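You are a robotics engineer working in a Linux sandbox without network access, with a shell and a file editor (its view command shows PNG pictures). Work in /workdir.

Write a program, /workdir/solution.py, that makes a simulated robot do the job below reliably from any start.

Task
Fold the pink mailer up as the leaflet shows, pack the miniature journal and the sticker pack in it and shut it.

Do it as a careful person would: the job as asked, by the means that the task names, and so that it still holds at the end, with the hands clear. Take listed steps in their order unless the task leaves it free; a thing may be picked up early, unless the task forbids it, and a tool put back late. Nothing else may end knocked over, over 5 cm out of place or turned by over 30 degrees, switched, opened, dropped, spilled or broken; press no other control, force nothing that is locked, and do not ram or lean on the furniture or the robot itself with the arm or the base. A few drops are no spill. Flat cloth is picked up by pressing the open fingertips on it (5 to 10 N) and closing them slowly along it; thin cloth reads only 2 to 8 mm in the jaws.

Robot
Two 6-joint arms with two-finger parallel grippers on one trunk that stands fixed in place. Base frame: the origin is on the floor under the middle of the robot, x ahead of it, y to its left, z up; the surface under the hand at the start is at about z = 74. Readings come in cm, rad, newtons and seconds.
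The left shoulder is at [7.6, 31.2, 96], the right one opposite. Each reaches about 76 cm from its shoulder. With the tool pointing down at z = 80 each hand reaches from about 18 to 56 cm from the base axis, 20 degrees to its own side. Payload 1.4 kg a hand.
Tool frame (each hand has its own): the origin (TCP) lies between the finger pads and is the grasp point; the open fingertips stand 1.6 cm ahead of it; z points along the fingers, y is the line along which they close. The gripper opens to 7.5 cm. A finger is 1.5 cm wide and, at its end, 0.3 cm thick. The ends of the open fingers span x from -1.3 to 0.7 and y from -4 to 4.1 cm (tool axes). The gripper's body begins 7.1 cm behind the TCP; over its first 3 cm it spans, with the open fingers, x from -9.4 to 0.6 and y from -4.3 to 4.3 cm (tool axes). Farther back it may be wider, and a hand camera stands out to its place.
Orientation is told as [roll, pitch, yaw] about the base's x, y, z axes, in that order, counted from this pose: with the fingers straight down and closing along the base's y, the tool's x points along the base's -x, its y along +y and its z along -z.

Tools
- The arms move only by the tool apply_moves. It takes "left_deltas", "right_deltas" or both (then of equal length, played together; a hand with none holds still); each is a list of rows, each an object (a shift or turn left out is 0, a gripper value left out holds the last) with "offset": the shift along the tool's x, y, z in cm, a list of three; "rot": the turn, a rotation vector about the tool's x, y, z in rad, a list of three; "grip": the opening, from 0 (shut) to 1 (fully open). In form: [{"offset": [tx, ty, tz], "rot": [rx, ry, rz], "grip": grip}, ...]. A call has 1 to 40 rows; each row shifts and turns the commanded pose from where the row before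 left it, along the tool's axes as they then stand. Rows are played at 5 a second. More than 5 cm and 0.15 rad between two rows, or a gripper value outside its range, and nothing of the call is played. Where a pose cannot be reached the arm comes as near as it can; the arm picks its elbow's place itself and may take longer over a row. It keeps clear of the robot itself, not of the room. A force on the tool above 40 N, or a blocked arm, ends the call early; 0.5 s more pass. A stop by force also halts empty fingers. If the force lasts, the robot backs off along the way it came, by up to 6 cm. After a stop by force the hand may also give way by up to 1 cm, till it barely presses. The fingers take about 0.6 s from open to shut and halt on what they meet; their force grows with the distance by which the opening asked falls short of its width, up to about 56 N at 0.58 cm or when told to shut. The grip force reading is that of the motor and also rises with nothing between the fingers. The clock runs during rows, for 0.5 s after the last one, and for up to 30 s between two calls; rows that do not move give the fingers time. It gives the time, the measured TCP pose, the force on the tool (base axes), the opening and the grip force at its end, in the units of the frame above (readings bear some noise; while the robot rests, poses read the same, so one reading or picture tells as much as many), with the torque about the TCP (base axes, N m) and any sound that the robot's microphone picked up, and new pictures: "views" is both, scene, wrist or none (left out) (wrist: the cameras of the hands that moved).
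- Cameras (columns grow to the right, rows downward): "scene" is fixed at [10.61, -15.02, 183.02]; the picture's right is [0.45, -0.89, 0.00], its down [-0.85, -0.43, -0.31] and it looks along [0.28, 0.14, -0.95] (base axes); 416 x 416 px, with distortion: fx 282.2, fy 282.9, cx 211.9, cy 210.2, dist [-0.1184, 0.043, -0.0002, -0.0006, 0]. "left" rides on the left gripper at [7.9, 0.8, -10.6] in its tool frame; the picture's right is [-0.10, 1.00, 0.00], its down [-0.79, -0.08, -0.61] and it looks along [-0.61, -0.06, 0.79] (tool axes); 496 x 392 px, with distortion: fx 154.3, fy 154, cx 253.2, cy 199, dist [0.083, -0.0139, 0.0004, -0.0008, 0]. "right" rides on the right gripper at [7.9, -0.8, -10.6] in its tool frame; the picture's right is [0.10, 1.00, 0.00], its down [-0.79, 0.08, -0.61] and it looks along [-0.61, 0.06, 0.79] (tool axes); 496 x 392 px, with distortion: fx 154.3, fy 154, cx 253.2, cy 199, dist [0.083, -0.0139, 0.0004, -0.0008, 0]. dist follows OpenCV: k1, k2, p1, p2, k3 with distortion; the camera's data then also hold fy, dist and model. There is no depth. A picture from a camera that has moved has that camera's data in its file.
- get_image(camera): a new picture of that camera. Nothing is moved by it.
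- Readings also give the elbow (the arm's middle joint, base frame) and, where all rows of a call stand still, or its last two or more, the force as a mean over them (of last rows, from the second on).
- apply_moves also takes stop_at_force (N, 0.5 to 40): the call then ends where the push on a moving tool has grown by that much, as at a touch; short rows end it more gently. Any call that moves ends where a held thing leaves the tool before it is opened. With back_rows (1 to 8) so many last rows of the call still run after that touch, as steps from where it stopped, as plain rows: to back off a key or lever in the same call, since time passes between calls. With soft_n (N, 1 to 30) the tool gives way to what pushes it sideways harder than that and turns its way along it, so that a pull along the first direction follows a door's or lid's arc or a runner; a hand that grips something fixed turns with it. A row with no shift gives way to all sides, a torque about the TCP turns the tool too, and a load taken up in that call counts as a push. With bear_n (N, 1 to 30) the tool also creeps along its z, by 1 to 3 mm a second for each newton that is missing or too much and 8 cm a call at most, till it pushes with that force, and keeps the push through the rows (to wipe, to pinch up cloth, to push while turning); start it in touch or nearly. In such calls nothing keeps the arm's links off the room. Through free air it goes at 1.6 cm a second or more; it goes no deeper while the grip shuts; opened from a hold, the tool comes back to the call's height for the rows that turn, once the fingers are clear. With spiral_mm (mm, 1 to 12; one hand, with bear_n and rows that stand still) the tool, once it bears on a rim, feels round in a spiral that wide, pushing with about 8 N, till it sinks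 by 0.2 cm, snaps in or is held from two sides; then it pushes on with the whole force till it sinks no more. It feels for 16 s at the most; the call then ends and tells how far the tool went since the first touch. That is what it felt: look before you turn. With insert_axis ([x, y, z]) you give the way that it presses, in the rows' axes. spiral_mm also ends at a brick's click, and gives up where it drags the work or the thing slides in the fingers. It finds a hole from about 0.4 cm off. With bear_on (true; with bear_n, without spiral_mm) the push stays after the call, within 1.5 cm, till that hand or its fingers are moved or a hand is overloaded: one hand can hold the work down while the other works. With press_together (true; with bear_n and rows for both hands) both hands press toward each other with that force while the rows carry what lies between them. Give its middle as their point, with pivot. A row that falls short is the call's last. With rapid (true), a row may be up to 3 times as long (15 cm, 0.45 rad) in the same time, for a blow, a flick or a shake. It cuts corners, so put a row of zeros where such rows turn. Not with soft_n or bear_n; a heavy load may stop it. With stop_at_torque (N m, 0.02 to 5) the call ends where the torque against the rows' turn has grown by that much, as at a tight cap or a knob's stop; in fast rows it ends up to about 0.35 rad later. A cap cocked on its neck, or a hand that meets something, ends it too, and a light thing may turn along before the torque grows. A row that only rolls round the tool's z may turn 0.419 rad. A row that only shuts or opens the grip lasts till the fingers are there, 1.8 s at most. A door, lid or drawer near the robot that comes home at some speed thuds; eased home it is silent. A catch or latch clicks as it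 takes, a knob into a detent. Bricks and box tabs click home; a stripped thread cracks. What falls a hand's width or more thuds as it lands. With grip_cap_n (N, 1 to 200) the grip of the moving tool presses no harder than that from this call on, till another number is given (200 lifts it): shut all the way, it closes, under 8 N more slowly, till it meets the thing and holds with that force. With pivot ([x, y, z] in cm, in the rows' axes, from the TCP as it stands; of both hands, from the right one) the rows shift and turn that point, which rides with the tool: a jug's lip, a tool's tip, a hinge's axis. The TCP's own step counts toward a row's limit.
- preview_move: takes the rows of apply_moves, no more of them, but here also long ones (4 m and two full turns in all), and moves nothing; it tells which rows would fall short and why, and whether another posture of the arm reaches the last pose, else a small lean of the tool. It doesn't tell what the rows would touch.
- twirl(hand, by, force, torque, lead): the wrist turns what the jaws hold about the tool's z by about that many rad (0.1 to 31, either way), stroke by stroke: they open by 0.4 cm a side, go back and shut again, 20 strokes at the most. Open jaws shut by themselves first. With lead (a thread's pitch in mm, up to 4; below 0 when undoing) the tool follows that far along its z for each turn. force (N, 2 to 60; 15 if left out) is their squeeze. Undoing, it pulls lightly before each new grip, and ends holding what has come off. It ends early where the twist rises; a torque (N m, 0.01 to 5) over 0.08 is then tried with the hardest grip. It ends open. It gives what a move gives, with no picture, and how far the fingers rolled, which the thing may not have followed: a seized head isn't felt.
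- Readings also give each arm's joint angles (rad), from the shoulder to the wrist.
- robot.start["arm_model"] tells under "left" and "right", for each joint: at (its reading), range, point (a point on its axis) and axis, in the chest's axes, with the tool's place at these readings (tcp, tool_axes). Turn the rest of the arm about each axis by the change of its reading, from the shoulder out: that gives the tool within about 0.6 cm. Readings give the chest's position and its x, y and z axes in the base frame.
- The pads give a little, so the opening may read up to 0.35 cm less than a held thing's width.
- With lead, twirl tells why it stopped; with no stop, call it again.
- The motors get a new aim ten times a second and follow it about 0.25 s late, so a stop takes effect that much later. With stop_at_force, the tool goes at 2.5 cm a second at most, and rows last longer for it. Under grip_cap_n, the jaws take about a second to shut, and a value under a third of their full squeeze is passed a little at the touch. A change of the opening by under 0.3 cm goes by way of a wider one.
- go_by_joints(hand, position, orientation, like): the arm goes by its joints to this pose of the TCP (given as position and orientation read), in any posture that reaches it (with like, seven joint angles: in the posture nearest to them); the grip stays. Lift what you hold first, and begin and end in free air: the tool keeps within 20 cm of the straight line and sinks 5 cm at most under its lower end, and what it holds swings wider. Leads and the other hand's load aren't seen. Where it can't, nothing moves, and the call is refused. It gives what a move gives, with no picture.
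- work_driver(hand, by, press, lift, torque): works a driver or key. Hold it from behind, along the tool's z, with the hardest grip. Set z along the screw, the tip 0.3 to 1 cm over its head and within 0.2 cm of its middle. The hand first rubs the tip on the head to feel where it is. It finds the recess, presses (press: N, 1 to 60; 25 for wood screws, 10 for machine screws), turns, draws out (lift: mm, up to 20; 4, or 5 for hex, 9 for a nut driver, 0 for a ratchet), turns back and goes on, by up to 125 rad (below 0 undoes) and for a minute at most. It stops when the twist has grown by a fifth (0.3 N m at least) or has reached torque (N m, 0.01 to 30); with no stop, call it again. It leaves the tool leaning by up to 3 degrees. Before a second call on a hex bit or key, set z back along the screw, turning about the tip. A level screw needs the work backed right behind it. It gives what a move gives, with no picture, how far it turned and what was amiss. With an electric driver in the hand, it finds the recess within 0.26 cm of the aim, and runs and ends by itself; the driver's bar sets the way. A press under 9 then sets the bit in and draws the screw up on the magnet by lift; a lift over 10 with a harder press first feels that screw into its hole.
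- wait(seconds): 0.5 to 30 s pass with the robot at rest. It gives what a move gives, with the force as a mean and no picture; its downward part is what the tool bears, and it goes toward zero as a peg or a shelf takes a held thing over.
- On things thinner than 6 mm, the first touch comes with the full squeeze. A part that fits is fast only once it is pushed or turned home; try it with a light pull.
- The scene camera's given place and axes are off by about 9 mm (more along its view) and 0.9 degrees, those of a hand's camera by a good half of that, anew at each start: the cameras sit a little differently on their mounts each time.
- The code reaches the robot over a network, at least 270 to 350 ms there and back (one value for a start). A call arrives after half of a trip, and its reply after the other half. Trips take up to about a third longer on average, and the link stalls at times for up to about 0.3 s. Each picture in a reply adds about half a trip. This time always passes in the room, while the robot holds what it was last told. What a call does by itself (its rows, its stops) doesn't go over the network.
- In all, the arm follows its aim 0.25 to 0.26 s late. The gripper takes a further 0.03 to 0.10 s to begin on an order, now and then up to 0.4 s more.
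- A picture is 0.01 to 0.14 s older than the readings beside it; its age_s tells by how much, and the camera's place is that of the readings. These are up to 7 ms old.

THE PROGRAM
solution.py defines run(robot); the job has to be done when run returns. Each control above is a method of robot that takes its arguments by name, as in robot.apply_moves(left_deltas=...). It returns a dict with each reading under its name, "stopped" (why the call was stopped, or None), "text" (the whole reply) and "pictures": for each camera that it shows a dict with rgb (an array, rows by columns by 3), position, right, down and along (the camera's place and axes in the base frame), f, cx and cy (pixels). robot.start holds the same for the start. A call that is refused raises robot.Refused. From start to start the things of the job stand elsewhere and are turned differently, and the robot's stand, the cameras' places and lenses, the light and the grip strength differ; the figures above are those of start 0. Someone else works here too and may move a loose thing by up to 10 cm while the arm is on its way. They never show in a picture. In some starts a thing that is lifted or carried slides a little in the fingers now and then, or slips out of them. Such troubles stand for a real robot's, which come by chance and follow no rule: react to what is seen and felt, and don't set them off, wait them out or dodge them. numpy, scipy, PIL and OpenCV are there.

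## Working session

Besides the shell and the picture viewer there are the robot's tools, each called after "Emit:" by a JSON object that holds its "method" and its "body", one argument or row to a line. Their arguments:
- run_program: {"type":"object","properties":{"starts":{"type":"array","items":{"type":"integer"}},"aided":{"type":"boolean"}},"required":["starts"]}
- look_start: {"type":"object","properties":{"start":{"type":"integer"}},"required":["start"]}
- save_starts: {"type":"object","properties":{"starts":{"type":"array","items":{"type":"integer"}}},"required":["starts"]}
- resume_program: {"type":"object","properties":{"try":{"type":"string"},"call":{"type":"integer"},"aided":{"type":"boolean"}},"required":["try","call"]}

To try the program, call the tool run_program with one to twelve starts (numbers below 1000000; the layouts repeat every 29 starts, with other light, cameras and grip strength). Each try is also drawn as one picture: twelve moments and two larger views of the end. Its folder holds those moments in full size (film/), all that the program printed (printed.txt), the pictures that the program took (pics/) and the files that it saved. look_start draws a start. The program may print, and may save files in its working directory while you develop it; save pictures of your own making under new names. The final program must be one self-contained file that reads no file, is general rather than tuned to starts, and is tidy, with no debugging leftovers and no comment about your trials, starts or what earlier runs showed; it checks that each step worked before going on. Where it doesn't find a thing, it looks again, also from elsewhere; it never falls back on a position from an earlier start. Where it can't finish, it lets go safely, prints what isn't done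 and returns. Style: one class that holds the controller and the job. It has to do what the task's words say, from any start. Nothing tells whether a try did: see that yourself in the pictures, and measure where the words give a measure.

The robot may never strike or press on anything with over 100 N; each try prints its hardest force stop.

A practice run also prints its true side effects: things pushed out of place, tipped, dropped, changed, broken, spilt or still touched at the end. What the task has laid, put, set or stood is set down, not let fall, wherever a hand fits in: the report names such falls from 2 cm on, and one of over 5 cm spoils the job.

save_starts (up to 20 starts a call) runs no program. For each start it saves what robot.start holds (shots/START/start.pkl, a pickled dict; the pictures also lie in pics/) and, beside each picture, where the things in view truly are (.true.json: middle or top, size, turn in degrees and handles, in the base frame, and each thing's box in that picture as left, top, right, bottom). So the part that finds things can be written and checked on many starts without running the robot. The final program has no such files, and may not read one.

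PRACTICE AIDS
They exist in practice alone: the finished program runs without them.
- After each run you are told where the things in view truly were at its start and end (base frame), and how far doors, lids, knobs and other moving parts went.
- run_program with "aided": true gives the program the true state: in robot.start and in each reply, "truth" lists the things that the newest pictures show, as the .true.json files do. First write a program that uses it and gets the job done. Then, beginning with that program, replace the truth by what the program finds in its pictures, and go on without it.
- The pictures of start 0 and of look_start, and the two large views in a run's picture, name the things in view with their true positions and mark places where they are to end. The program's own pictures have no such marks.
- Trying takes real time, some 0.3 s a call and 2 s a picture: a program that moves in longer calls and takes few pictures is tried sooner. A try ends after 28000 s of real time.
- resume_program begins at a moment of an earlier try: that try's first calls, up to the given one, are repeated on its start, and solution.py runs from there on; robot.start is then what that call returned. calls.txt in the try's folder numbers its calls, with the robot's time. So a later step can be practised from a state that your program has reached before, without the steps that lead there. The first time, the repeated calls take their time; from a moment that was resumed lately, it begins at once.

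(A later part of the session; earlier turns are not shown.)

```bash
cd /workdir; cat dev/job.py; cat dev/dbg.py dev/ex.py; cat solution.py
```

```text
from core import *
import core

X, Y, Z = np.eye(3)
SIDE = {"left": -1, "right": 1}
OTHER = {"left": "right", "right": "left"}
TOUCH = 0.22


def sin(degrees):
    return np.sin(np.radians(degrees))


def cos(degrees):
    return np.cos(np.radians(degrees))


class Job(Core):
    def stop(self, hand, place, tilt, opening=0.0, force=(0, 0, 0), ground=False, finger=0):
        """A stop in the mailer's frame, with x towards the hand's own side.

        tilt: degrees by which the fingers point inwards and towards the lid, and by which the
        camera is swung from the front wall to the hand's own side.
        ground: the height is that of the lowest corner of the fingertips over what they touch.
        """
        mirror, (inward, forward, spin, sweep) = np.array([SIDE[hand], 1, 1]), np.radians([*tilt, 0][:4])
        R = turn(X * forward) @ turn(Y * inward * SIDE[hand]) @ turn(Z * spin * SIDE[hand]) @ turn(X * sweep) @ tool_axes(-Z, -Y)
        lift = ground * (TOUCH + 0.5 * abs(R[2, 0]))
        return self.at(mirror * place + lift * Z + R[:, 1] * SIDE[hand] * finger * opening / 2, R, opening, mirror * force)

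    def place_of(self, hand):
        return self.in_box(self.where(hand))[0] * [SIDE[hand], 1, 1]

    def press(self, hand, spot, tilt, force=12, shove=0, above=1.5):
        self.move(hand, self.stop(hand, [*spot, above], tilt, ground=True), step=2.5)
        self.move(hand, *[self.stop(hand, [*spot, z], tilt, 0, (Y * shove - Z * force) * share, True)
                          for z, share in ((0.3, 0), (CARD, 0), (CARD, 0.3), (CARD, 1))])

    def rise(self, hand, height):
        place, R = self.aimed(hand)
        self.move(hand, Stop(place, R), Stop(place + 0.5 * Z, R), Stop(np.r_[place[:2], self.state[BOX][2] + height], R), step=2.5)

    def scoop_side(self, hand, y=0.0, lean=6):
        """Trails a finger pad over the table against the side's edge and carries it up by friction."""
        def at(depth, z, force=0 * Z):
            return self.stop(hand, [22.15 - depth, y, z], (lean, 0, 0), 6, force, True, 1)

        def arc(*angles):
            self.move(hand, *[at(10 - 10 * cos(a), 10 * sin(a), turn(Y * np.radians(-a)) @ [-min(3.5 + a / 6, 6.5), 0, min(a / 30, 1)])
                              for a in angles], step=0.5)
            return self.now[hand + "_finger_force"] > 0.45

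        self.move(hand, at(-0.7, 2), step=2.5)
        self.move(hand, at(-0.7, 0.35), at(-0.7, 0.05), at(-0.7, 0, -1.5 * Z))
        self.move(hand, *[at(0, 0, -3.5 * X - down * Z) for down in (1, 0.5, 0)], step=0.25)
        self.move(hand, at(0, 0.4, -3.5 * X), step=0.1)
        held = arc(6, 12) and arc(20, 30) and (arc(38, 46) or True);self.tr()
        self.move(hand, at(-1.5, self.place_of(hand)[2]), step=2)
        return held

    def turned(self, stop, crease, degrees):
        """A stop turned about the front or back crease."""
        hinge = self.at([0, crease, 0.1], np.eye(3))
        R = turn(hinge.axes[:, 0] * np.radians(degrees))
        return Stop(hinge.place + R @ (stop.place - hinge.place), R @ stop.axes, stop.opening, R @ stop.force)

    def crank_front(self):
        def at(x, z, opening):
            return self.stop("left", [x, 1, z], (55, 0, 0), opening, finger=1)

        self.move("left", at(25, 5, 3), step=2)
        self.move("left", at(23.5, 0.55, 3), at(20.1, 0.55, 3), at(19.6, 2, 3), at(19.4, 3, 1.5), at(19.4, 3, 0))
        self.grip("left", 0);self.st('left');self.tr()
        self.rise("right", 3)
        self.press("right", [3, -7.3], (35, 0, 0), 20)
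        self.move("left", *[self.turned(at(19.4, 3, 0), -5.9, a) for a in (10, 20, 30, 42)]);self.st('left');self.tr()
        self.move("left", *[self.turned(at(19.4, 3, 0), -5.9, a) for a in (30, 22, 12)]);self.st('left');self.tr()
        self.move("left", *[self.turned(stop, -5.9, 12) for stop in (at(19.4, 3, 3), at(20, 1.2, 3), at(24.5, 1.2, 3))])

    def reaching(self, hand, place, tilt, *more, **options):
        """As stop, with the fingers pointing as much farther ahead as the arm needs."""
        for extra in range(0, 40, 4):
            stop = self.stop(hand, place, np.add(tilt, [0, extra, 0]), *more, **options)
            q = self.inverse(hand, stop, [0.5 * SIDE[hand], 0.6, 1.6, 0.6, 1.57, 0])
            if q is not None and q[2] > 0.45 and abs(q[4] - np.pi / 2) < 1.38:
                break
        return stop

    def behind_lid(self, angle, moment=0.0):
        radius, inward = np.interp(angle, [110, 165], [13, 10]), np.interp(angle, [15, 30, 115, 160], [62, 68, 60, 40])
        R = turn(X * np.radians(angle))
        place = [6, 5.9, 0] + R @ [0, radius, -0.7]
        return self.reaching("left", place, (inward, 0, 0), 0, R @ Z * 100 * moment / radius)

    def before_front(self, angle, share=1.0, back=0.0):
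        out, across = np.array([0, -cos(angle), sin(angle)]), np.array([0, sin(angle), cos(angle)])
        hook = np.interp(angle, [10, 70], [1, 0]) * (1.2 * out + [0, 0.2, -0.8] + 0.3 * across)
        place = [2.8, -5.9 - back, 0.1] + 4.7 * out - 0.3 * across + hook
        force = np.interp(angle, [10, 28, 90, 135], [0, 4, 4.8, 6]) * across - np.interp(angle, [30, 70], [4, 0]) * out
        return self.stop("left", place, (np.interp(angle, [10, 90], [12, 25]), np.interp(angle, [10, 100], [14, 30]), 90), 0, share * force)

    def dwell(self, seconds=6):
        self.now = self.robot.wait(seconds=seconds)

    def beside_ear(self, hand, end, angle, share=1.0, gap=0.0, up=0.0):
        """end: -1 for the front ear, 1 for the back ear."""
        out, across = np.array([cos(angle), -end * sin(angle), 0]), np.array([-sin(angle), -end * cos(angle), 0])
        if end < 0:
            y, z, *tilt = blend(angle, {0: (-5.9, 2.6, 32, 25, -60), 100: (-5.9, 2.6, 32, 28, -60), 140: (-5.9, 2.6, 30, 20, -65)})
        else:
            y, z, *tilt = blend(angle, {0: (6.4, 2.8, 56, -3, 5), 40: (6.3, 2.8, 55, 5, 0), 60: (6.3, 3, 55, 20, -20),
                                        80: (6.3, 3.2, 55, 35, -40), 100: (6.3, 3.5, 56, 42, -45), 130: (6.5, 3.7, 53, 50, -58)})
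        stop = self.stop(hand, [9.48, y, z + up] + 4.1 * out - gap * across, tilt, 0, 1.3 * share * across)
        return self.touching(stop, hand, across)

    def fold_ear(self, hand, end):
        self.swing({hand: self.stop(hand, [17.5, 0, 7], (40, 5, 0))})
        self.move(hand, self.stop(hand, [17.5, end * 8.5, 4 if end > 0 else 7], (40, 5, 0)),
                  self.beside_ear(hand, end, 0, 0, 1.5, 0 if end > 0 else 4.5), self.beside_ear(hand, end, 0, 0, 1.5), step=2.5)
        self.move(hand, *[self.beside_ear(hand, end, a, min(a / 30, 1)) for a in np.linspace(0, 132, 10)])
        self.dwell();self.tr()
        self.move(hand, *[self.beside_ear(hand, end, a, 0) for a in (125, 110, 95, 75, 60)], self.stop(hand, [17.5, 0, 5], (45, 15, -15)), step=1.5)

    def touching(self, stop, hand, push):
        """A stop drawn back so that the fingertips' rim, not their middle, meets the card."""
        push = self.box_pose()[1] @ (push * [SIDE[hand], 1, 1])
        return stop._replace(place=stop.place - push * (CARD / 2 + np.abs(push @ stop.axes) @ [0.55, 0.17, 0]))

    @staticmethod
    def on_side(outer, top, inner, along, off=0.0):
        """The x and z of a spot of the inner wall, with the side's three panels pointing at these angles."""
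        angles, lengths = np.array([outer, top, inner, inner - 90]), np.array([5.9, 0.68, along, off])
        return np.array([9.82 + lengths @ cos(angles), 0.1 + lengths @ sin(angles)])

    def holding_side(self, hand, outer, top, inner, opening=0.0, along=3.0):
        x, z = self.on_side(outer, top, inner, along)
        return self.stop(hand, [x, -2.5, z], (90 - inner, 0, 0, 25), opening)

    def pinch_side(self, hand, y):
        def at(x, z, opening):
            return self.stop(hand, [x, y, z], (50, 0, 0, 25), opening, finger=1)

        self.move(hand, at(25, 5, 3.5), step=2.5)
        self.move(hand, at(23.5, 0.6, 3.5), at(20.1, 0.6, 3.5), at(19.4, 2, 3.5), at(18.9, 2.8, 1.5), at(18.9, 2.8, 0))
        self.grip(hand, 0);self.st(hand);self.tr()
        return self.width(hand) > 0.08

    def hold_front(self, hand, x=5):
        def at(y, z, opening, force=0):
            return self.stop(hand, [x, y, z], (25, 0, 90), opening, -force * Z)

        self.swing({hand: at(-6.8, 11, 4)})
        self.move(hand, at(-6.8, 2.6, 4), step=2)
        self.move(hand, at(-6.3, 2.6, 1.4), at(-5.9, 2.6, 0), step=0.2)
        self.grip(hand, 0)
        x = self.place_of(hand)[0]
        self.state[BOX][[0, 1, 5]] = 41, 0, -np.pi / 2
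        self.move(hand, at(-5.9, 2.6, 0), step=0.5)
        self.settle(hand)
        self.move(hand, at(-5.9, 2.6, 0, 5), at(-5.9, 2.6, 0, 16))

    def on_ears(self, hand, x, z, opening, force=0):
        return self.stop(hand, [x, 0.5, z], (0, 0, 0, 35), opening, -force * Z)

    def hold_ears(self, hand):
        self.swing({hand: self.on_ears(hand, 10.4, 9, 5)})
        self.move(hand, self.on_ears(hand, 10.4, 1.7, 5), step=2)
        self.move(hand, self.on_ears(hand, 10.2, 1.7, 1), self.on_ears(hand, 9.5, 1.7, 0), step=0.2)
        self.grip(hand, 0);self.st(hand);self.tr()
        self.move(hand, self.on_ears(hand, 9.5, 1.7, 0, 8));self.st(hand);self.tr()

    def press_ears(self, hand):
        self.grip(hand, 0, grip_cap_n=15);self.st(hand);self.tr()
        for z, f in ((1.5, 14), (1.2, 20), (0.9, 24)): self.move(hand, self.on_ears(hand, 9.5, z, 0, f), step=0.1);self.st(hand,z);self.tr()
        self.grip(hand, 0, grip_cap_n=200)
        self.move(hand, self.on_ears(hand, 9.5, self.place_of(hand)[2], 0, 14))

    def let_go(self, hand, opening=5, height=11):
        place, R = self.aimed(hand)
        self.move(hand, Stop(place, R), Stop(place, R, opening), Stop(place, R))
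        self.rise(hand, height)

    def crease_side(self, hand):
        assert self.pinch_side(hand, -2.5)
        self.move(hand, *[self.holding_side(hand, *k) for k in ((5, 50, 55), (3, 75, 80), (2, 100, 106), (2, 108, 116))])
        self.dwell();self.st(hand);self.tr()
        self.move(hand, *[self.holding_side(hand, *k) for k in ((20, 110, 114), (35, 110, 114), (52, 110, 114))])
        self.dwell(4);self.st(hand);self.tr()
        self.move(hand, self.holding_side(hand, 30, 95, 95), self.holding_side(hand, 28, 92, 92, 3), self.holding_side(hand, 28, 92, 92, 3, 7.5));self.tr()

    def stand_back(self, hand):
        def at(y):
            return self.reaching(hand, [18, y, 13], (58, 0, 0))

        self.move(hand, at(-1), at(12), self.behind_lid(58), step=2.5)
        self.move(hand, self.behind_lid(75), self.behind_lid(91));self.st(hand);self.tr()
        self.move(hand, self.behind_lid(70), at(11), at(0), step=2.5);self.tr()

    ROLL = [((20, 45, 45), None, 0.8), ((45, 74, 79), None, 0.8), ((70, 101, 107), (13.2, 6.8), 0.8),
            ((86, 118, 125), (11.7, 6.1), 1), ((88, 146, 156), (11, 5), 1.5), ((88, 170, 185), (10.6, 4.3), 2.5),
            ((88, 175, 200), (10.4, 4), 3), ((88, 175, 215), (10.3, 3.3), 3), ((89, 175, 232), (10.2, 2.6), 3),
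            ((89, 175, 250), (10.1, 2), 3), ((90, 178, 266), (10, 1.6), 3)]

    def rolling(self, hand, angles, outer_tip, force):
        tip = self.on_side(*angles, 4.3, 0.2)
        stop = self.astride(hand, tip + [0.0057, -0.0082] if outer_tip is None else outer_tip, tip)
        push = force * np.array([-max(sin(angles[2]), 0), 0, cos(angles[2])])
        return stop._replace(force=self.stop(hand, 0 * Z, (0, 0, 0), 0, push).force)

    def roll_side(self, hand, between=None):
        def at(x, z):
            return self.stop(hand, [x, -1.5, z], (55, 0, 0, 20), ground=True)

        self.move(hand, at(24, 6), at(23.5, 0.2), step=2.5)
        self.move(hand, at(20.6, 0.2), at(20, 1.5))
        for a, b in ((0, 2), (2, 4), (4, 6), (6, 8), (8, 10), (10, 11)):
            self.move(hand, *[self.rolling(hand, *k) for k in self.ROLL[a:b]], step=0.6);self.st(hand,b);self.tr()
            if b == 4 and between: between()

    def astride(self, hand, outer_tip, inner_tip, y=-1.5):
        (x, z), (dx, dz) = np.add(outer_tip, inner_tip) / 2, np.subtract(inner_tip, outer_tip)
        return self.stop(hand, [x, y, z], (np.degrees(np.arctan2(dz, -dx)), 0, 0, 28), np.hypot(dx, dz))

    def outside_wall(self, hand, angle, gap=0.0, share=1.0):
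        out, across = np.array([cos(angle), 0, sin(angle)]), np.array([-sin(angle), 0, cos(angle)])
        place = [9.82, -1.5, 0.1] + 4.4 * out - (gap + np.interp(angle, [20, 45], [0.9, 0.25])) * across
        return self.stop(hand, place, (52, 0, 0, 15), 0, 1.6 * share * across)


def blend(at, table):
    """Interpolates the rows of a table."""
    return [np.interp(at, list(table), column) for column in zip(*table.values())]
"""Development wrapper: logs calls, pictures with model overlay, and checkpoints for resume."""
import os
os.environ['OMP_NUM_THREADS']='1';os.environ['OPENBLAS_NUM_THREADS']='1'
import pickle,time,traceback,numpy as np,cv2
np.set_printoptions(precision=2,suppress=True,linewidth=200)
SH={'front wall':'F','back wall':'B','lid':'lid','tuck flap':'tuck'}
for s in ('left','right'):
    for a,b in (('front ear','fe'),('back ear','be'),('outer wall','o'),('wall top','t'),('inner wall','i'),('lid wing','w')): SH[s+' '+a]=s[0].upper()+b
class Rob:
    def __init__(s,r):
        s.r=r;s.start=r.start;s.Refused=r.Refused;s.n=0;s.f=open('log.txt','w');s.truth={};s.calls=[];s.fresh={};s.note(r.start)
    def say(s,*a): print(f'[{s.n}]',*a,file=s.f,flush=True)
    def note(s,r):
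        if r.get('pictures'):
            s.fresh={t['name']:t for t in r.get('truth') or []}
        else: s.fresh={t['name']:t for t in r.get('truth') or []}
        s.truth.update(s.fresh)
    def __getattr__(s,name):
        def f(**k):
            r=getattr(s.r,name)(**k);s.n+=1;s.note(r)
            s.calls.append((name,k,{a:b for a,b in r.items() if a not in('pictures','text')}))
            for l in r['text'].split('\n'):
                if l and not l.startswith(('time','left_','right_','chest','left joints','right joints','pictures','taken')): s.say('TEXT',l[:250])
            return r
        return f
def wrap(M,Base):
    class Dbg(Base):
        def __init__(s,robot,ck=None):
            robot=Rob(robot);s.t0=time.time();os.makedirs('ov',exist_ok=True)
            if ck:
                d=pickle.load(open(ck,'rb'));robot.n=d.pop('_n');robot.start=d.pop('_start');now=robot.r.start
                Base.__init__(s,robot);s.__dict__.update(d)
                if 'left_position' in now: s.now=now
            else: Base.__init__(s,robot)
        def say(s,*a): s.robot.say(*a)
        def ck(s,name):
            d={k:v for k,v in s.__dict__.items() if k not in('robot','t0','panel_map','edge_points','edge_tangents','edge_owners')};d['_n']=s.robot.n;d['_start']=s.robot.start
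            pickle.dump(d,open(f'ck_{name}.pkl','wb'));s.say('CK',name,'t',s.now['time'],'real',round(time.time()-s.t0))
        def tr(s,label=''):
            T=s.robot.fresh;m=T.get('pink mailer')
            s.say(label,'TRUE',(m['centre'],m['yaw'],m['tilt']) if m else '',' '.join(f"{b}={T['pink mailer '+a]['now']:.0f}" for a,b in SH.items() if 'pink mailer '+a in T and abs(T['pink mailer '+a]['now'])>2.4))
        def st(s,h,label=''):
            s.say(label,h[0],'at',s.in_box(s.where(h))[0],'err',s.in_box(s.where(h))[0]-s.in_box(s.aimed(h))[0],'felt',(s.box_pose()[1].T@s.felt(h)).round(1),'w',s.width(h),s.now[h+'_finger_force'])
        def overlay(s,p,label='',state=None):
            im=cv2.resize(p['rgb'][...,::-1],None,fx=2,fy=2,interpolation=cv2.INTER_CUBIC);im=(255*(im/255)**.75).astype(np.uint8)
            if state is not None:
                cam=s.camera(p,state);poses,P,_,_=s.edge_geometry(state,cam[0]);uv,ok=M.project(p,cam,P)
                ok&=s.first_hit(poses,cam[0],P-cam[0])[1]>.97
                for u in uv[ok]: cv2.circle(im,tuple(int(a) for a in u*2+1),1,(255,255,0),-1)
                for u in p.get('found',[]): cv2.circle(im,tuple(int(a) for a in u*2+1),2,(0,255,0),-1)
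            if p['rgb'].shape[0]!=p['rgb'].shape[1]: im=cv2.rotate(im,cv2.ROTATE_180)
            cv2.imwrite(f"ov/{s.robot.n:04d}{p.get('hand','s')[0]}_{label}.jpg",im)
        def track(s,p,*a,**k):
            pre=(s.state.copy(),s.cov.copy(),dict(s.mount),dict(s.pink))
            r=Base.track(s,p,*a,**k);s.overlay(p,'trk',p.get('state',s.state))
            pickle.dump((p,pre),open(f"ov/{s.robot.n:04d}.pkl",'wb'))
            s.say('track',p['hand'][0],round(float(r),2),s.state[M.BOX][:3],np.degrees(s.state[M.BOX][3:]).round(1),'slack',p.get('state',s.state)[M.SLACK][:3]);return r
        def see(s,label,*cams):
            for c in cams or ('left','right'):
                p=s.snap(c) if c!='scene' else s.robot.get_image(camera=c)['pictures'][c];s.overlay(p,label)
            s.tr(label)
        def guard(s,f):
            try: f(s)
            except Exception as e: s.say('EXC',repr(e)[:300],[f'{f.name}:{f.lineno}' for f in traceback.extract_tb(e.__traceback__)][1:])
            pickle.dump(s.robot.calls,open('calls.pkl','wb'));s.say('END t',s.now['time'],'real',round(time.time()-s.t0))
    return Dbg
import dbg,core
from job import *
D=dbg.wrap(core,Job); A=np.array; rad=np.radians
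def lean(deg,toward):
    t=unit(toward); return A([t[0]*np.sin(rad(deg)),t[1]*np.sin(rad(deg)),-np.cos(rad(deg))])
PARK={'left':Stop(A([30,38,96.]),tool_axes([.2,0,-1],[-1,0,0])),'right':Stop(A([30,-36,96.]),tool_axes([.2,0,-1],[-1,0,0]))}
def calib(s):
    m=s.robot.truth['pink mailer'];s.state[BOX]=[m['centre'][0]+.5,m['centre'][1]-.5,74,0,0,rad(m['yaw'])]
    s.swing(PARK); rng=np.random.default_rng(0)
    for h,sg in (('left',1),('right',-1)):
        c=s.at([0,5,0],np.eye(3))[0];k=0
        az=np.arctan2(c[1]-30*sg,c[0]-6);d=A([np.cos(az),np.sin(az),0])
        s.swing({h:Stop(c-10*d+[0,0,7],tool_axes(lean(0,d),-d))});P=[]
        for w in (7.5,4,0): s.grip(h,w);P.append(s.snap(h))
        s.say('mount',s.fit_mount(h,P),s.mount[h][0]+TIP)
        s.track(P[-1],(30,20,12,7,4,3))
        while k<14:
            p=c+[rng.uniform(-14,8),rng.uniform(-6,22)*sg,rng.uniform(6,16)];az=np.arctan2(p[1]-30*sg,p[0]-6)
            R=turn([0,0,az])@turn([rng.uniform(-.7,.7),rng.uniform(-.9,.5),0])@turn([0,0,rng.uniform(-1.6,1.6)])@np.diag([-1.,1,-1])
            q=s.inverse(h,(p,R))
            if q is None or q[2]<.5: continue
            cam=p+R@s.mount[h][0];d=R@[-.3,0,.95];hit=cam+d*(74-cam[2])/d[2]
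            if np.linalg.norm(hit-c)>13 or min(s.forward(h,s.aim[h]+(q-s.aim[h])*u)[0][2] for u in np.linspace(0,1,10))<78: continue
            s.swing({h:Stop(p,R)});s.track(s.snap(h),(30,20,12,7,4,3) if k<4 else (12,7,4,3));k+=1;s.st(h)
        s.swing({h:PARK[h]})
    s.cov[:120]=0;s.cov[:,:120]=0;s.tr();s.ck('cal')

def sync(s):
    m=s.robot.truth['pink mailer'];s.state[BOX][:2]=A(m['centre'][:2])+[.34,-.07];s.state[BOX][5]=rad(m['yaw']+.2)
def ang(s,*n): return [s.robot.truth['pink mailer '+a]['now'] for b in n for a in dbg.SH if dbg.SH[a]==b]
def fing(p,R,w,out):
    "tip place that puts the pad of the finger on the `out` side at p"
    return A(p,float)-R[:,1]*np.sign(R[:,1]@out)*w/2
import sys; sys.path.insert(0,'/workdir/dev')
from ex import *
def exp(s):
    h='left';o='right'
    def at(z,w,f=0): return s.stop(h,[9.48,-1.5,z],(0,0,0,28),w,-f*Z)
    def mid(): s.ck('mid');assert ang(s,'Lo')[0]>70;s.press_ears(o)
    s.let_go(o);s.tr();sync(s);s.hold_ears(o);sync(s);s.ck('two')
    s.roll_side(h,mid)
    s.ck('tent')
    for z,w in ((1.4,1.0),(.9,.8)):
        s.move(h,at(z,w,4),step=.3);s.st(h,w);s.tr()
    s.grip(h,0);s.st(h);s.tr();s.grip(h,5);s.tr();s.ck('sq')
def run(robot): D(robot,'/workdir/runs/052_start1/ck_stood.pkl').guard(exp)
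```

```bash
cd /workdir; sed -n 236,300p dev/core.py; cat dev/off.py dev/plan.py; cat dev/L dev/V dev/C
```

```text
                        rows[hand + "_deltas"].append(self.row(hand, *track[min(done, len(track) - 1)]))
                    done += 1
            self.now = self.robot.apply_moves(**rows, **options)
            reason = self.now["stopped"] or "".join(f"{key}: {value}" for key, value in self.now.items() if "out of reach" in key)
            if reason:
                idle = {hand: [(self.aim[hand], self.opening[hand], self.force[hand])] for hand in HANDS if hand not in tracks}
                for hand in HANDS if self.now["stopped"] else tracks:
                    self.aim[hand], self.behind[hand], self.force[hand] = self.joints(hand), False, np.zeros(3)
                    self.sent[hand] = self.forward(hand, self.aim[hand])[:2]
                if "left the tool" not in reason or self.carrying:
                    for hand in idle if self.now["stopped"] else tracks:
                        self.anchor(hand)
                    raise Trouble(f"a move ended early ({reason})")
                tracks, done = {**tracks, **idle}, min(first + int(re.search(r"row (\d+)", reason)[1]), count - 1)

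    def lead(self, hand):
        """How far the motors must be told beyond their aim, against friction, weight and play."""
        load = self.gravity(hand, self.aim[hand])
        scale, bias = self.servo[hand].T
        drag = (JOINT_DRAG + JOINT_DRAG_PER_LOAD * np.abs(load)) * scale - self.state[ARM[hand]][12:18]
        push = self.force[hand] @ self.forward(hand, self.aim[hand])[2][:3] / 100 / JOINT_STIFFNESS
        return drag * self.heading[hand] + JOINT_BIAS_PER_LOAD * load + bias + self.trim[hand] + push

    def learn_servo(self, hand):
        """Refines each joint's friction and bias by what a move through free air has left."""
        drag = (JOINT_DRAG + JOINT_DRAG_PER_LOAD * np.abs(self.gravity(hand, self.aim[hand]))) * self.heading[hand]
        for j in np.flatnonzero(np.abs(self.heading[hand]) > 0.99):
            h, cov = np.array([drag[j], 1]), self.servo_cov[hand][j] + np.diag([0, 0.0004 ** 2])
            gain = cov @ h / (h @ cov @ h + JOINT_SCATTER[j] ** 2)
            self.servo[hand][j] += gain * np.clip(self.joint_miss(hand)[j] + self.trim[hand][j], -0.015, 0.015)
            self.servo_cov[hand][j] = cov - np.outer(gain, h @ cov)

    def joint_miss(self, hand):
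        return self.aim[hand] - self.state[ARM[hand]][12:18] * self.heading[hand] - self.joints(hand)

    def felt(self, hand):
        """The force that the fingertips exert, by how far the joints give."""
        weights = 1 / (JOINT_SCATTER * JOINT_STIFFNESS)
        levers = self.forward(hand, self.aim[hand])[2][:3].T / 100 * weights[:, None]
        return self.force[hand] + np.linalg.lstsq(levers, (self.joint_miss(hand) + self.trim[hand]) / JOINT_SCATTER, rcond=None)[0]

    def row(self, hand, q, opening, force):
        self.heading[hand] = np.clip(self.heading[hand] + (q - self.aim[hand]) / 0.005, -1, 1)
        self.trim[hand] *= np.exp(-np.abs(q - self.aim[hand]) / 0.05)
        self.aim[hand], self.opening[hand], self.force[hand] = q, opening, force
        (tip0, R0), (tip1, R1) = self.sent[hand], self.forward(hand, q + self.lead(hand))[:2]
        offset, rot = R0.T @ (tip1 - R1 @ TIP - tip0) + TIP, turn_of(R0.T @ R1)
        excess = max(1, np.linalg.norm(offset) / 4.8, np.linalg.norm(rot) / 0.145)
        offset, rot = np.round(offset / excess, 2), np.round(rot / excess, 3)
        self.behind[hand] = excess > 1
        self.sent[hand] = tip0 + R0 @ (offset - TIP + turn(rot) @ TIP), R0 @ turn(rot)
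        return dict(offset=offset.tolist(), rot=rot.tolist(), grip=float(np.clip(opening / FULL_OPENING, 0, 1)))

    def anchor(self, hand):
        """Tells the arm its pose anew, as rows only add to a command that a stop leaves unknown."""
        tip, R = self.sent[hand]
        orientation = Rotation.from_matrix(R @ np.diag([-1.0, 1, -1])).as_euler("xyz")
        self.now = self.robot.go_by_joints(hand=hand, position=(tip - R @ TIP).tolist(), orientation=orientation.tolist(),
                                           like=list(self.now[hand + "_joint angles"]))

    def line_track(self, hand, stops, step):
        """Rows that lead the fingertips in straight lines through the stops."""
        last, q, track = Stop(*self.aimed(hand), self.opening[hand], self.force[hand]), self.aim[hand], []
        for stop in stops:
            stop = stop._replace(opening=last.opening) if stop.opening is None else stop
"""Offline previewer: perfect tracking, clearance of the hands to panels, table and each other."""
import os
os.environ['OMP_NUM_THREADS']='1';os.environ['OPENBLAS_NUM_THREADS']='1'
import sys,pickle;sys.path.insert(0,'/workdir/dev')
from job import *
from scipy.spatial import ConvexHull
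np.set_printoptions(precision=2,suppress=True,linewidth=200);A=np.array;rad=np.radians
class Fake:
    Refused=RuntimeError
    def __init__(s,n=1): s.start=pickle.load(open(f'/workdir/shots/{n}/start.pkl','rb'))
def sect(z,x0,t): return [[x,y,z] for x in (x0,.68) for y in (0,t)]
F1=A(sect(1.6,-.5,.165)+sect(-1.07,-3.2,.63))-TIP;F2=A(sect(-1.07,-3.2,.63)+sect(-5.2,-9.4,2.3)+sect(-7,-9.4,2.3))-TIP
BODY=A([[x,y,z] for x in(-9.4,.6) for y in(-5,5) for z in(-6.5,-10)])-TIP
EQ=[ConvexHull(p).equations for p in (F1,F2,BODY)]
def seg(P,a,b):
    a,b=A(a,float),A(b,float);u=np.clip((P-a)@(b-a)/((b-a)@(b-a)),0,1);return np.linalg.norm(P-a-u[:,None]*(b-a),axis=1)
class Off(Job):
    def __init__(s,x=39,y=0,yaw=-90):
        s.aim=None;Job.__init__(s,Fake());s.state[:120]=0;s.state[BOX]=[x,y,74,0,0,rad(yaw)];s.log=[]
        g=np.mgrid[-25:25:.3,-15:30:.3].reshape(2,-1).T;o=s.panel_map[((g[:,1]+15)*20+.5).astype(int),((g[:,0]+25)*20+.5).astype(int)]
        s.pts=np.r_[np.c_[g[o>=0],np.full((o>=0).sum(),.1)],s.edge_points];s.own=np.r_[o[o>=0],s.edge_owners]
    def joints(s,h): return s.aim[h] if s.aim else Job.joints(s,h)
    def width(s,h): return s.opening[h]
    def set(s,**k):
        for n,a in k.items():
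            n={'F':'front','B':'back','lid':'lid','tuck':'tuck'}.get(n) or {'L':'left ','R':'right '}[n[0]]+dict(fe='front ear',be='back ear',o='outer',t='top',i='inner',w='wing')[n[1:]]
            s.state[FOLDS.start+NAMES.index(n)-1]=rad(a)
    def caps(s,h,q):
        tip,R,J,fr=s.forward(h,q);T=lambda p:tip+R@(A(p)-TIP);sg=.8 if h=='left' else -.8
        return dict(cyl=(T([-4.45,0,-12]),fr[4][0]-J[3:,4]*((fr[4][0]-fr[5][0])@J[3:,4]),3.1),cam=(T([9,sg,-12.3]),T([9.6,sg,-13]),2.2),stalk=(T([-2,0,-13]),T([9,sg,-13]),.7),
            motor=(fr[4][0],fr[4][0]-2.5*J[3:,4],3.3),link=(fr[3][0],fr[4][0],3),fore=(fr[2][0],fr[3][0],3.5))
    def dist(s,h,q,w,P):
        tip,R=s.forward(h,q)[:2];L=(P-tip)@R;M=L.copy();M[:,1]=np.abs(M[:,1])-w/2
        d={n:(V@e[:,:3].T+e[:,3]).max(1) for n,V,e in zip(('tip','fing','body'),(M,M,L),EQ)}
        d.update({n:seg(P,a,b)-r for n,(a,b,r) in s.caps(h,q).items()});return d
    def cloud(s,h,q,w):
        tip,R=s.forward(h,q)[:2];f=np.r_[F1,F2]+[0,w/2,0];L=np.r_[f,f*[1,-1,1],BODY,(BODY+np.roll(BODY,2,0))/2,(BODY+np.roll(BODY,4,0))/2]
        P=[tip+L@R.T];r=[0*L[:,0]];n=['finger']*2*len(f)+['body']*24
        for k,(a,b,c) in s.caps(h,q).items(): P.append(np.linspace(a,b,4));r.append([c]*4);n+=[k]*4
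        return np.concatenate(P),np.concatenate(r),n
    def check(s,h,stop,label='',near=1.0,quiet=False):
        q=s.solve(h,stop,s.aim[h]);
        if q is None or not(0<q[2]<3.1): q=s.solve(h,stop,[.5*SIDE[h],.6,1.6,.6,1.57,0])
        if q is None:
            if not quiet: print(label,h[0],'NO IK')
            return None
        lim=s.chain[h]['range'];m=np.minimum(q-lim[:,0],lim[:,1]-q);s.aim[h]=q
        if stop.opening is not None: s.opening[h]=stop.opening
        t,R=s.panel_poses();P=np.einsum('nij,nj->ni',R[s.own],s.pts)+t[s.own];d=s.dist(h,q,s.opening[h],P);out=[];D=A(list(d.values()))
        for i,n in enumerate(NAMES):
            e=D[:,s.own==i].min(1)
            if e.min()<near: out.append(f"{n}:{list(d)[e.argmin()]} {e.min():.1f}")
        C,r,n=s.cloud(h,q,s.opening[h]);z=C[:,2]-r-74;k=np.argmin(z+99*(A(n)=='finger'))
        if z[k]<2.5: out.append(f'TABLE:{n[k]} {z[k]:.1f}')
        if z[A(n)=='finger'].min()<0: out.append(f"TABLE:finger {z[A(n)=='finger'].min():.1f}")
        o=OTHER[h];e={k:(v-r).min() for k,v in s.dist(o,s.aim[o],s.opening[o],C).items()};k=min(e,key=e.get)
        if e[k]<3: out.append(f'OTHER:{k} {e[k]:.1f}')
        x=(C[:,0]-r)[A(n)!='fore']
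        if x.min()<15: out.append(f'x {n[x.argmin()]} {x.min():.0f}')
        if m.min()<.15: out.append(f'JOINT{m.argmin()} {m.min():.2f}')
        if not quiet: print(label,h[0],s.in_box(stop)[0].round(1),'|',', '.join(out))
        return m.min()
"""Offline choice of hand tilts along a path, by clearance."""
from off import *
import itertools
def cloud_of(s,cfgs,base):
    P,O=[],[]
    for c in cfgs:
        s.state[FOLDS]=0;s.set(**{**base,**c});t,R=s.panel_poses();k=np.r_[np.arange(0,len(s.pts)-len(s.edge_points),11),np.arange(len(s.pts)-len(s.edge_points),len(s.pts))]
        P.append(np.einsum('nij,nj->ni',R[s.own[k]],s.pts[k])+t[s.own[k]]);O.append(s.own[k])
    P,O=np.concatenate(P),np.concatenate(O);_,k=np.unique(P.round(1),axis=0,return_index=True);return P[k],O[k]
def clear(s,h,st,P,O,target,other=True):
    q=s.solve(h,st,s.seed)
    if q is None or not(0<q[2]<3.1) or abs(q[5])>2.1 or abs(q[4]-1.57)>1.6: q=s.solve(h,st,[.5*SIDE[h],.6,1.6,.6,1.57,0])
    if q is None: return -9,'ik'
    lim=s.chain[h]['range'];m=np.minimum(q-lim[:,0],lim[:,1]-q);m[2]=min(m[2],q[2]-.25);m[4]=min(m[4],1.5-abs(q[4]-1.57))
    if m.min()<0: return -9,f'joint{m.argmin()}'
    s.seed=q;w=st.opening;out={f'joint{m.argmin()}':(m.min()-.06)*10}
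    d=s.dist(h,q,w,P);D=A(list(d.values()));e=D.min(0);L=(P-st.place)@st.axes;L[:,1]=np.abs(L[:,1])-w/2;rho=np.linalg.norm(L,axis=1)
    tg=np.isin(O,[NAMES.index(n) for n in target]);e=np.where(tg,np.where(rho>1.8,(e+.3)*np.maximum(1,5/np.maximum(rho,.1)),9),e);k=e.argmin();out[NAMES[O[k]]+':'+list(d)[D[:,k].argmin()]]=e[k]
    C,r,n=s.cloud(h,q,w);n=A(n);z=C[:,2]-r-74;far=np.linalg.norm(C-st.place,axis=1)>6;out['table']=z[far].min()
    out['plate']=np.maximum(C[:,0]-r-15,C[:,2]-r-96)[n!='fore'].min()
    if other: o=OTHER[h];out['other']=min((v-r).min() for v in s.dist(o,s.aim[o],s.opening[o],C).values())-2.5
    c=s.caps(h,q);out['self']=min(seg(A(c['cam'][:2]),*c[k][:2]).min()-c[k][2]-2.2 for k in('fore','link'))
    k=min(out,key=out.get);return out[k],k
def plan(s,h,way,base,inward=range(-10,81,10),forward=range(-20,61,10),spin=range(-80,121,20),lam=.001,cap=2.5,other=True):
    "way: (label, tilt->stop, configs, target panels)"
    G=A(list(itertools.product(inward,forward,spin)),float);Q=Rotation.from_matrix([s.stop(h,[0,0,0],g).axes for g in G]).as_quat()
    T=lam*np.degrees(2*np.arccos(np.clip(np.abs(Q@Q.T),0,1)))**2;acc=None;back=[];res=[];s.seed=A([.5*SIDE[h],.6,1.6,.6,1.57,0])
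    for label,f,cfgs,target in way:
        P,O=cloud_of(s,cfgs,base);k=np.linalg.norm(P-f(G[0]).place,axis=1)<24;r=[clear(s,h,f(g),P[k],O[k],target,other) for g in G];res.append(r)
        c=np.maximum(cap-A([a for a,_ in r]),0)**3
        if acc is None: acc=c
        else: M=acc[:,None]+T;back.append(M.argmin(0));acc=M.min(0)+c
    k=[acc.argmin()]
    for b in back[::-1]: k.append(b[k[-1]])
    for (label,*_),i,r in zip(way,k[::-1],res): print(label,G[i].astype(int),f'{r[i][0]:.1f}',r[i][1],f'(best {max(a for a,_ in r):.1f})')
def verify(s,h,way,base,other=True,below=2.5):
    s.seed=A([.5*SIDE[h],.6,1.6,.6,1.57,0]);o=[]
    for label,st,cfgs,target in way:
        c,k=clear(s,h,st,*cloud_of(s,cfgs,base),target,other)
        if c<below: o.append(f'{label}: {c:.1f} {k}')
    print(' | '.join(o))
class Dry(Off):
    "Runs job methods offline; reports the least clearance of each move."
    def __init__(s,*a,**k):
        Off.__init__(s,*a,**k);s.cfg=[{}];s.base={};s.ignore=[];s.below=1.5;s.now=dict(s.now);s.touch=['floor']
    def scene(s,ignore=(),cfg=({},),**base): s.base.update(base);s.cfg=cfg;s.ignore=list(ignore)
    def play(s,tracks,**k):
        import traceback
        P,O=cloud_of(s,s.cfg,s.base);keep=~np.isin(O,[NAMES.index(n) for n in s.ignore]);P,O=P[keep],O[keep]
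        for h,tr in tracks.items():
            worst={}
            for i,(q,w,f) in enumerate(tr):
                s.aim[h],s.opening[h],s.force[h]=q,w,f;s.seed=q
                if i%2==0 or i==len(tr)-1:
                    st=Stop(*s.forward(h,q)[:2],w);c,n=clear(s,h,st,P,O,s.touch)
                    if c<worst.get(n,(s.below,))[0]: worst[n]=(c,s.in_box(st)[0].round(1))
            if worst: print('/'.join(f'{f.name}:{f.lineno}' for f in traceback.extract_stack()[:-2] if f.name not in('move','grip','swing'))[-45:],h[0],' | '.join(f'{n} {c:.1f} @{p}' for n,(c,p) in worst.items()))
    def width(s,h): return max(s.opening[h],.2)
    def nop(s,*a,**k): pass
    st=tr=see=ck=dwell=settle=learn_servo=say=nop
#!/usr/bin/env bash
R=$(ls -dt /workdir/runs/*|head -1); echo $R; cat $R/log.txt | grep -v "${1:-^$}" | cut -c1-420
#!/usr/bin/env bash
# V cols scale pattern...
R=$(ls -dt /workdir/runs/*|head -1); c=$1; s=$2; shift; shift; F=""
for p in "$@"; do F="$F $(ls $R/ov/$p*.jpg 2>/dev/null)"; done
python3 -c "import cv2,numpy;cv2.imwrite(\"/workdir/view/a.png\",numpy.zeros((8,8),numpy.uint8))"; [ -z "${F// /}" ] || python3 /workdir/dev/mont.py /workdir/view/a.png $c $s $F
#!/usr/bin/env python3
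"C run ck hand [from to]: replies in the box frame"
import sys,pickle;sys.path.insert(0,'/workdir/dev')
from off import *
r,ck,h=sys.argv[1:4];d=pickle.load(open(f'/workdir/runs/{r}/ck_{ck}.pkl','rb'));f=Fake();f.start=d['_start'];s=Job(f);s.__dict__.update(d)
C=pickle.load(open(f'/workdir/runs/{r}/calls.pkl','rb'));a,b=map(int,sys.argv[4:6]) if len(sys.argv)>4 else (0,999)
for i,(n,k,o) in list(enumerate(C))[a:b]:
    if h+'_position' in o:
        s.now=o;p,R=s.in_box(s.where(h));print(i,n,[x[0]+str(len(k[x])) for x in k if 'deltas' in x],p,R[2],(s.box_pose()[1].T@o[h+'_contact_force']).round(),o[h+'_width'],o[h+'_finger_force'])
```

```bash
cd /workdir; dev/L | tail -60; ls runs/058_start1 runs/058_start1/film | head -50
```

```text
/workdir/runs/058_start1
[212]  TRUE ([40.9, 0.0, 74.1], -91.0, 0) F=84 lid=6 Lfe=81 Lbe=75 Lt=16 Lw=18 Rfe=77 Rbe=73 Rw=8
[216]  r at [9.63 0.52 1.74] err [0.13 0.02 0.03] felt [-0.2 -0.1 -0.1] w 0.21 57.6
[216]  TRUE ([41.3, 0.0, 74.2], -92.0, 0) F=83 B=81 Lfe=81 Lbe=75 Lt=16 Lw=18 Rfe=88 Rbe=88 Rw=8
[217]  r at [9.69 0.46 1.65] err [ 0.19 -0.05 -0.05] felt [-0.3  0.  -8.1] w 0.21 56.4
[217]  TRUE ([41.3, 0.0, 74.1], -92.0, 0) F=83 B=81 Lfe=81 Lbe=75 Lt=16 Lw=18 Rfe=89 Rbe=89 Rw=8
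[217] CK two t 575.1 real 13
[220] 2 l at [-15.26  -1.35   9.18] err [-0.06  0.15  0.07] felt [ 1.3  0.1 -0.5] w 0.0 41.5
[220]  TRUE ([41.3, 0.0, 74.2], -92.0, 0) F=83 Lfe=81 Lbe=79 Lo=48 Lt=29 Li=6 Lw=18 Rfe=90 Rbe=90 Rw=8
[221] 4 l at [-9.23 -1.52  8.68] err [ 0.43 -0.02  0.52] felt [ 0.5  0.5 -2.2] w 5.82 0.2
[221]  TRUE ([41.3, 0.0, 74.1], -92.0, 0) F=83 Lfe=90 Lbe=90 Lo=90 Lt=30 Li=7 Lw=18 Rfe=90 Rbe=90 Rw=8
[221] CK mid t 586.5 real 30
[222]  r at [9.56 0.18 1.57] err [ 0.06 -0.09 -0.13] felt [-0.2  0.2 -8.2] w 0.25 17.3
[222]  TRUE ([41.3, 0.0, 74.1], -92.0, 0) F=83 Lfe=90 Lbe=90 Lo=90 Lt=30 Li=7 Lw=18 Rfe=90 Rbe=90 Rw=8
[223] 1.5 r at [ 9.81 -0.23  0.63] err [ 0.31 -0.73 -0.87] felt [  0.1  -0.2 -11.5] w 0.27 14.7
[223]  TRUE ([41.3, 0.0, 74.1], -92.0, 0) F=84 Lfe=89 Lbe=90 Lo=89 Lt=30 Li=8 Rfe=89 Rbe=89 Rw=8
[224] 1.2 r at [ 9.91 -0.38  0.46] err [ 0.4  -0.89 -0.75] felt [ -0.3   0.9 -19.1] w 0.29 15.1
[224]  TRUE ([41.3, 0.0, 74.1], -92.0, 0) F=85 Lfe=89 Lbe=90 Lo=89 Lt=30 Li=8 Rfe=89 Rbe=89 Rw=8
[225] 0.9 r at [10.13 -0.79 -0.08] err [ 0.63 -1.3  -0.98] felt [ -0.4   1.4 -23.2] w 0.27 15.4
[225]  TRUE ([41.3, 0.0, 74.1], -92.0, 0) F=85 Lfe=89 Lbe=90 Lo=89 Lt=30 Li=8 Rfe=89 Rbe=89 Rw=8
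[228] 6 l at [-7.69 -1.5   5.1 ] err [ 0.14  0.   -0.02] felt [-0.4 -0.2 -2. ] w 5.84 0.8
[228]  TRUE ([41.3, 0.0, 74.1], -92.0, 0) F=85 Lfe=89 Lbe=90 Lo=88 Lt=78 Li=22 Lw=5 Rfe=89 Rbe=89 Rw=8
[229] 8 l at [-7.89 -1.4   3.69] err [0.12 0.1  0.17] felt [ 0.   0.4 -3.4] w 4.64 0.8
[229]  TRUE ([41.3, 0.0, 74.1], -92.0, 0) F=85 B=91 Lfe=89 Lbe=90 Lo=88 Lt=79 Li=49 Lw=5 Rfe=89 Rbe=89
[230] 10 l at [-8.9  -1.26  2.52] err [-0.06  0.24  0.48] felt [ 0.8  1.  -4.3] w 2.46 1.7
[230]  TRUE ([41.3, 0.0, 74.1], -92.0, 0) F=85 Lfe=89 Lbe=90 Lo=88 Lt=77 Li=83 Lw=5 Rfe=89 Rbe=89 Rw=8
[231] TEXT stopped in row 2 (left hand): the held thing left the tool; the commanded pose is now the measured one
[232] 11 l at [-9.53 -1.61  1.53] err [-0.21 -0.11 -0.15] felt [ 0.4  0.1 -0.1] w 2.73 0.3
[232]  TRUE ([41.4, 0.1, 74.1], -92.0, 0) F=85 B=91 Lfe=90 Lbe=90 Lo=90 Lt=70 Li=106 Rfe=89 Rbe=89 Rw=8
[232] CK tent t 606.1 real 65
[233] 1.0 l at [-9.65 -1.6   1.35] err [-0.17 -0.1  -0.05] felt [ 0.6  0.7 -5.2] w 1.05 4.1
[233]  TRUE ([41.4, 0.1, 74.1], -92.0, 0) F=85 B=91 Lfe=90 Lbe=90 Lo=90 Lt=69 Li=109 Rfe=89 Rbe=89 Rw=8
[234] 0.8 l at [-9.72 -1.61  1.35] err [-0.24 -0.11  0.45] felt [ 1.2  2.3 -9.1] w 0.88 22.4
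[234]  TRUE ([41.4, 0.1, 74.1], -92.0, 0) F=85 B=91 Lfe=90 Lbe=90 Lo=90 Lt=69 Li=111 Rfe=89 Rbe=89 Rw=8
[235]  l at [-9.69 -1.67  1.28] err [-0.21 -0.17  0.38] felt [ 1.2  2.3 -8.9] w 0.88 22.2
[235]  TRUE ([41.4, 0.1, 74.1], -92.0, 0) F=85 B=91 Lfe=90 Lbe=90 Lo=90 Lt=70 Li=111 Rfe=89 Rbe=89 Rw=8
[236]  TRUE ([41.4, 0.1, 74.1], -92.0, 0) F=85 B=91 Lfe=90 Lbe=90 Lo=90 Lt=68 Li=100 Rfe=89 Rbe=89 Rw=8
[236] CK sq t 616.6 real 79
[236] END t 616.6 real 79
runs/058_start1:
calls.pkl
calls.txt
ck_mid.pkl
ck_sq.pkl
ck_tent.pkl
ck_two.pkl
film
film.png
log.txt
ov
printed.txt
solution.py

runs/058_start1/film:
00_547s.png
01_547s.png
02_578s.png
03_578s.png
04_578s.png
05_578s.png
06_609s.png
07_609s.png
08_609s.png
09_609s.png
10_617s.png
11_617s.png
```

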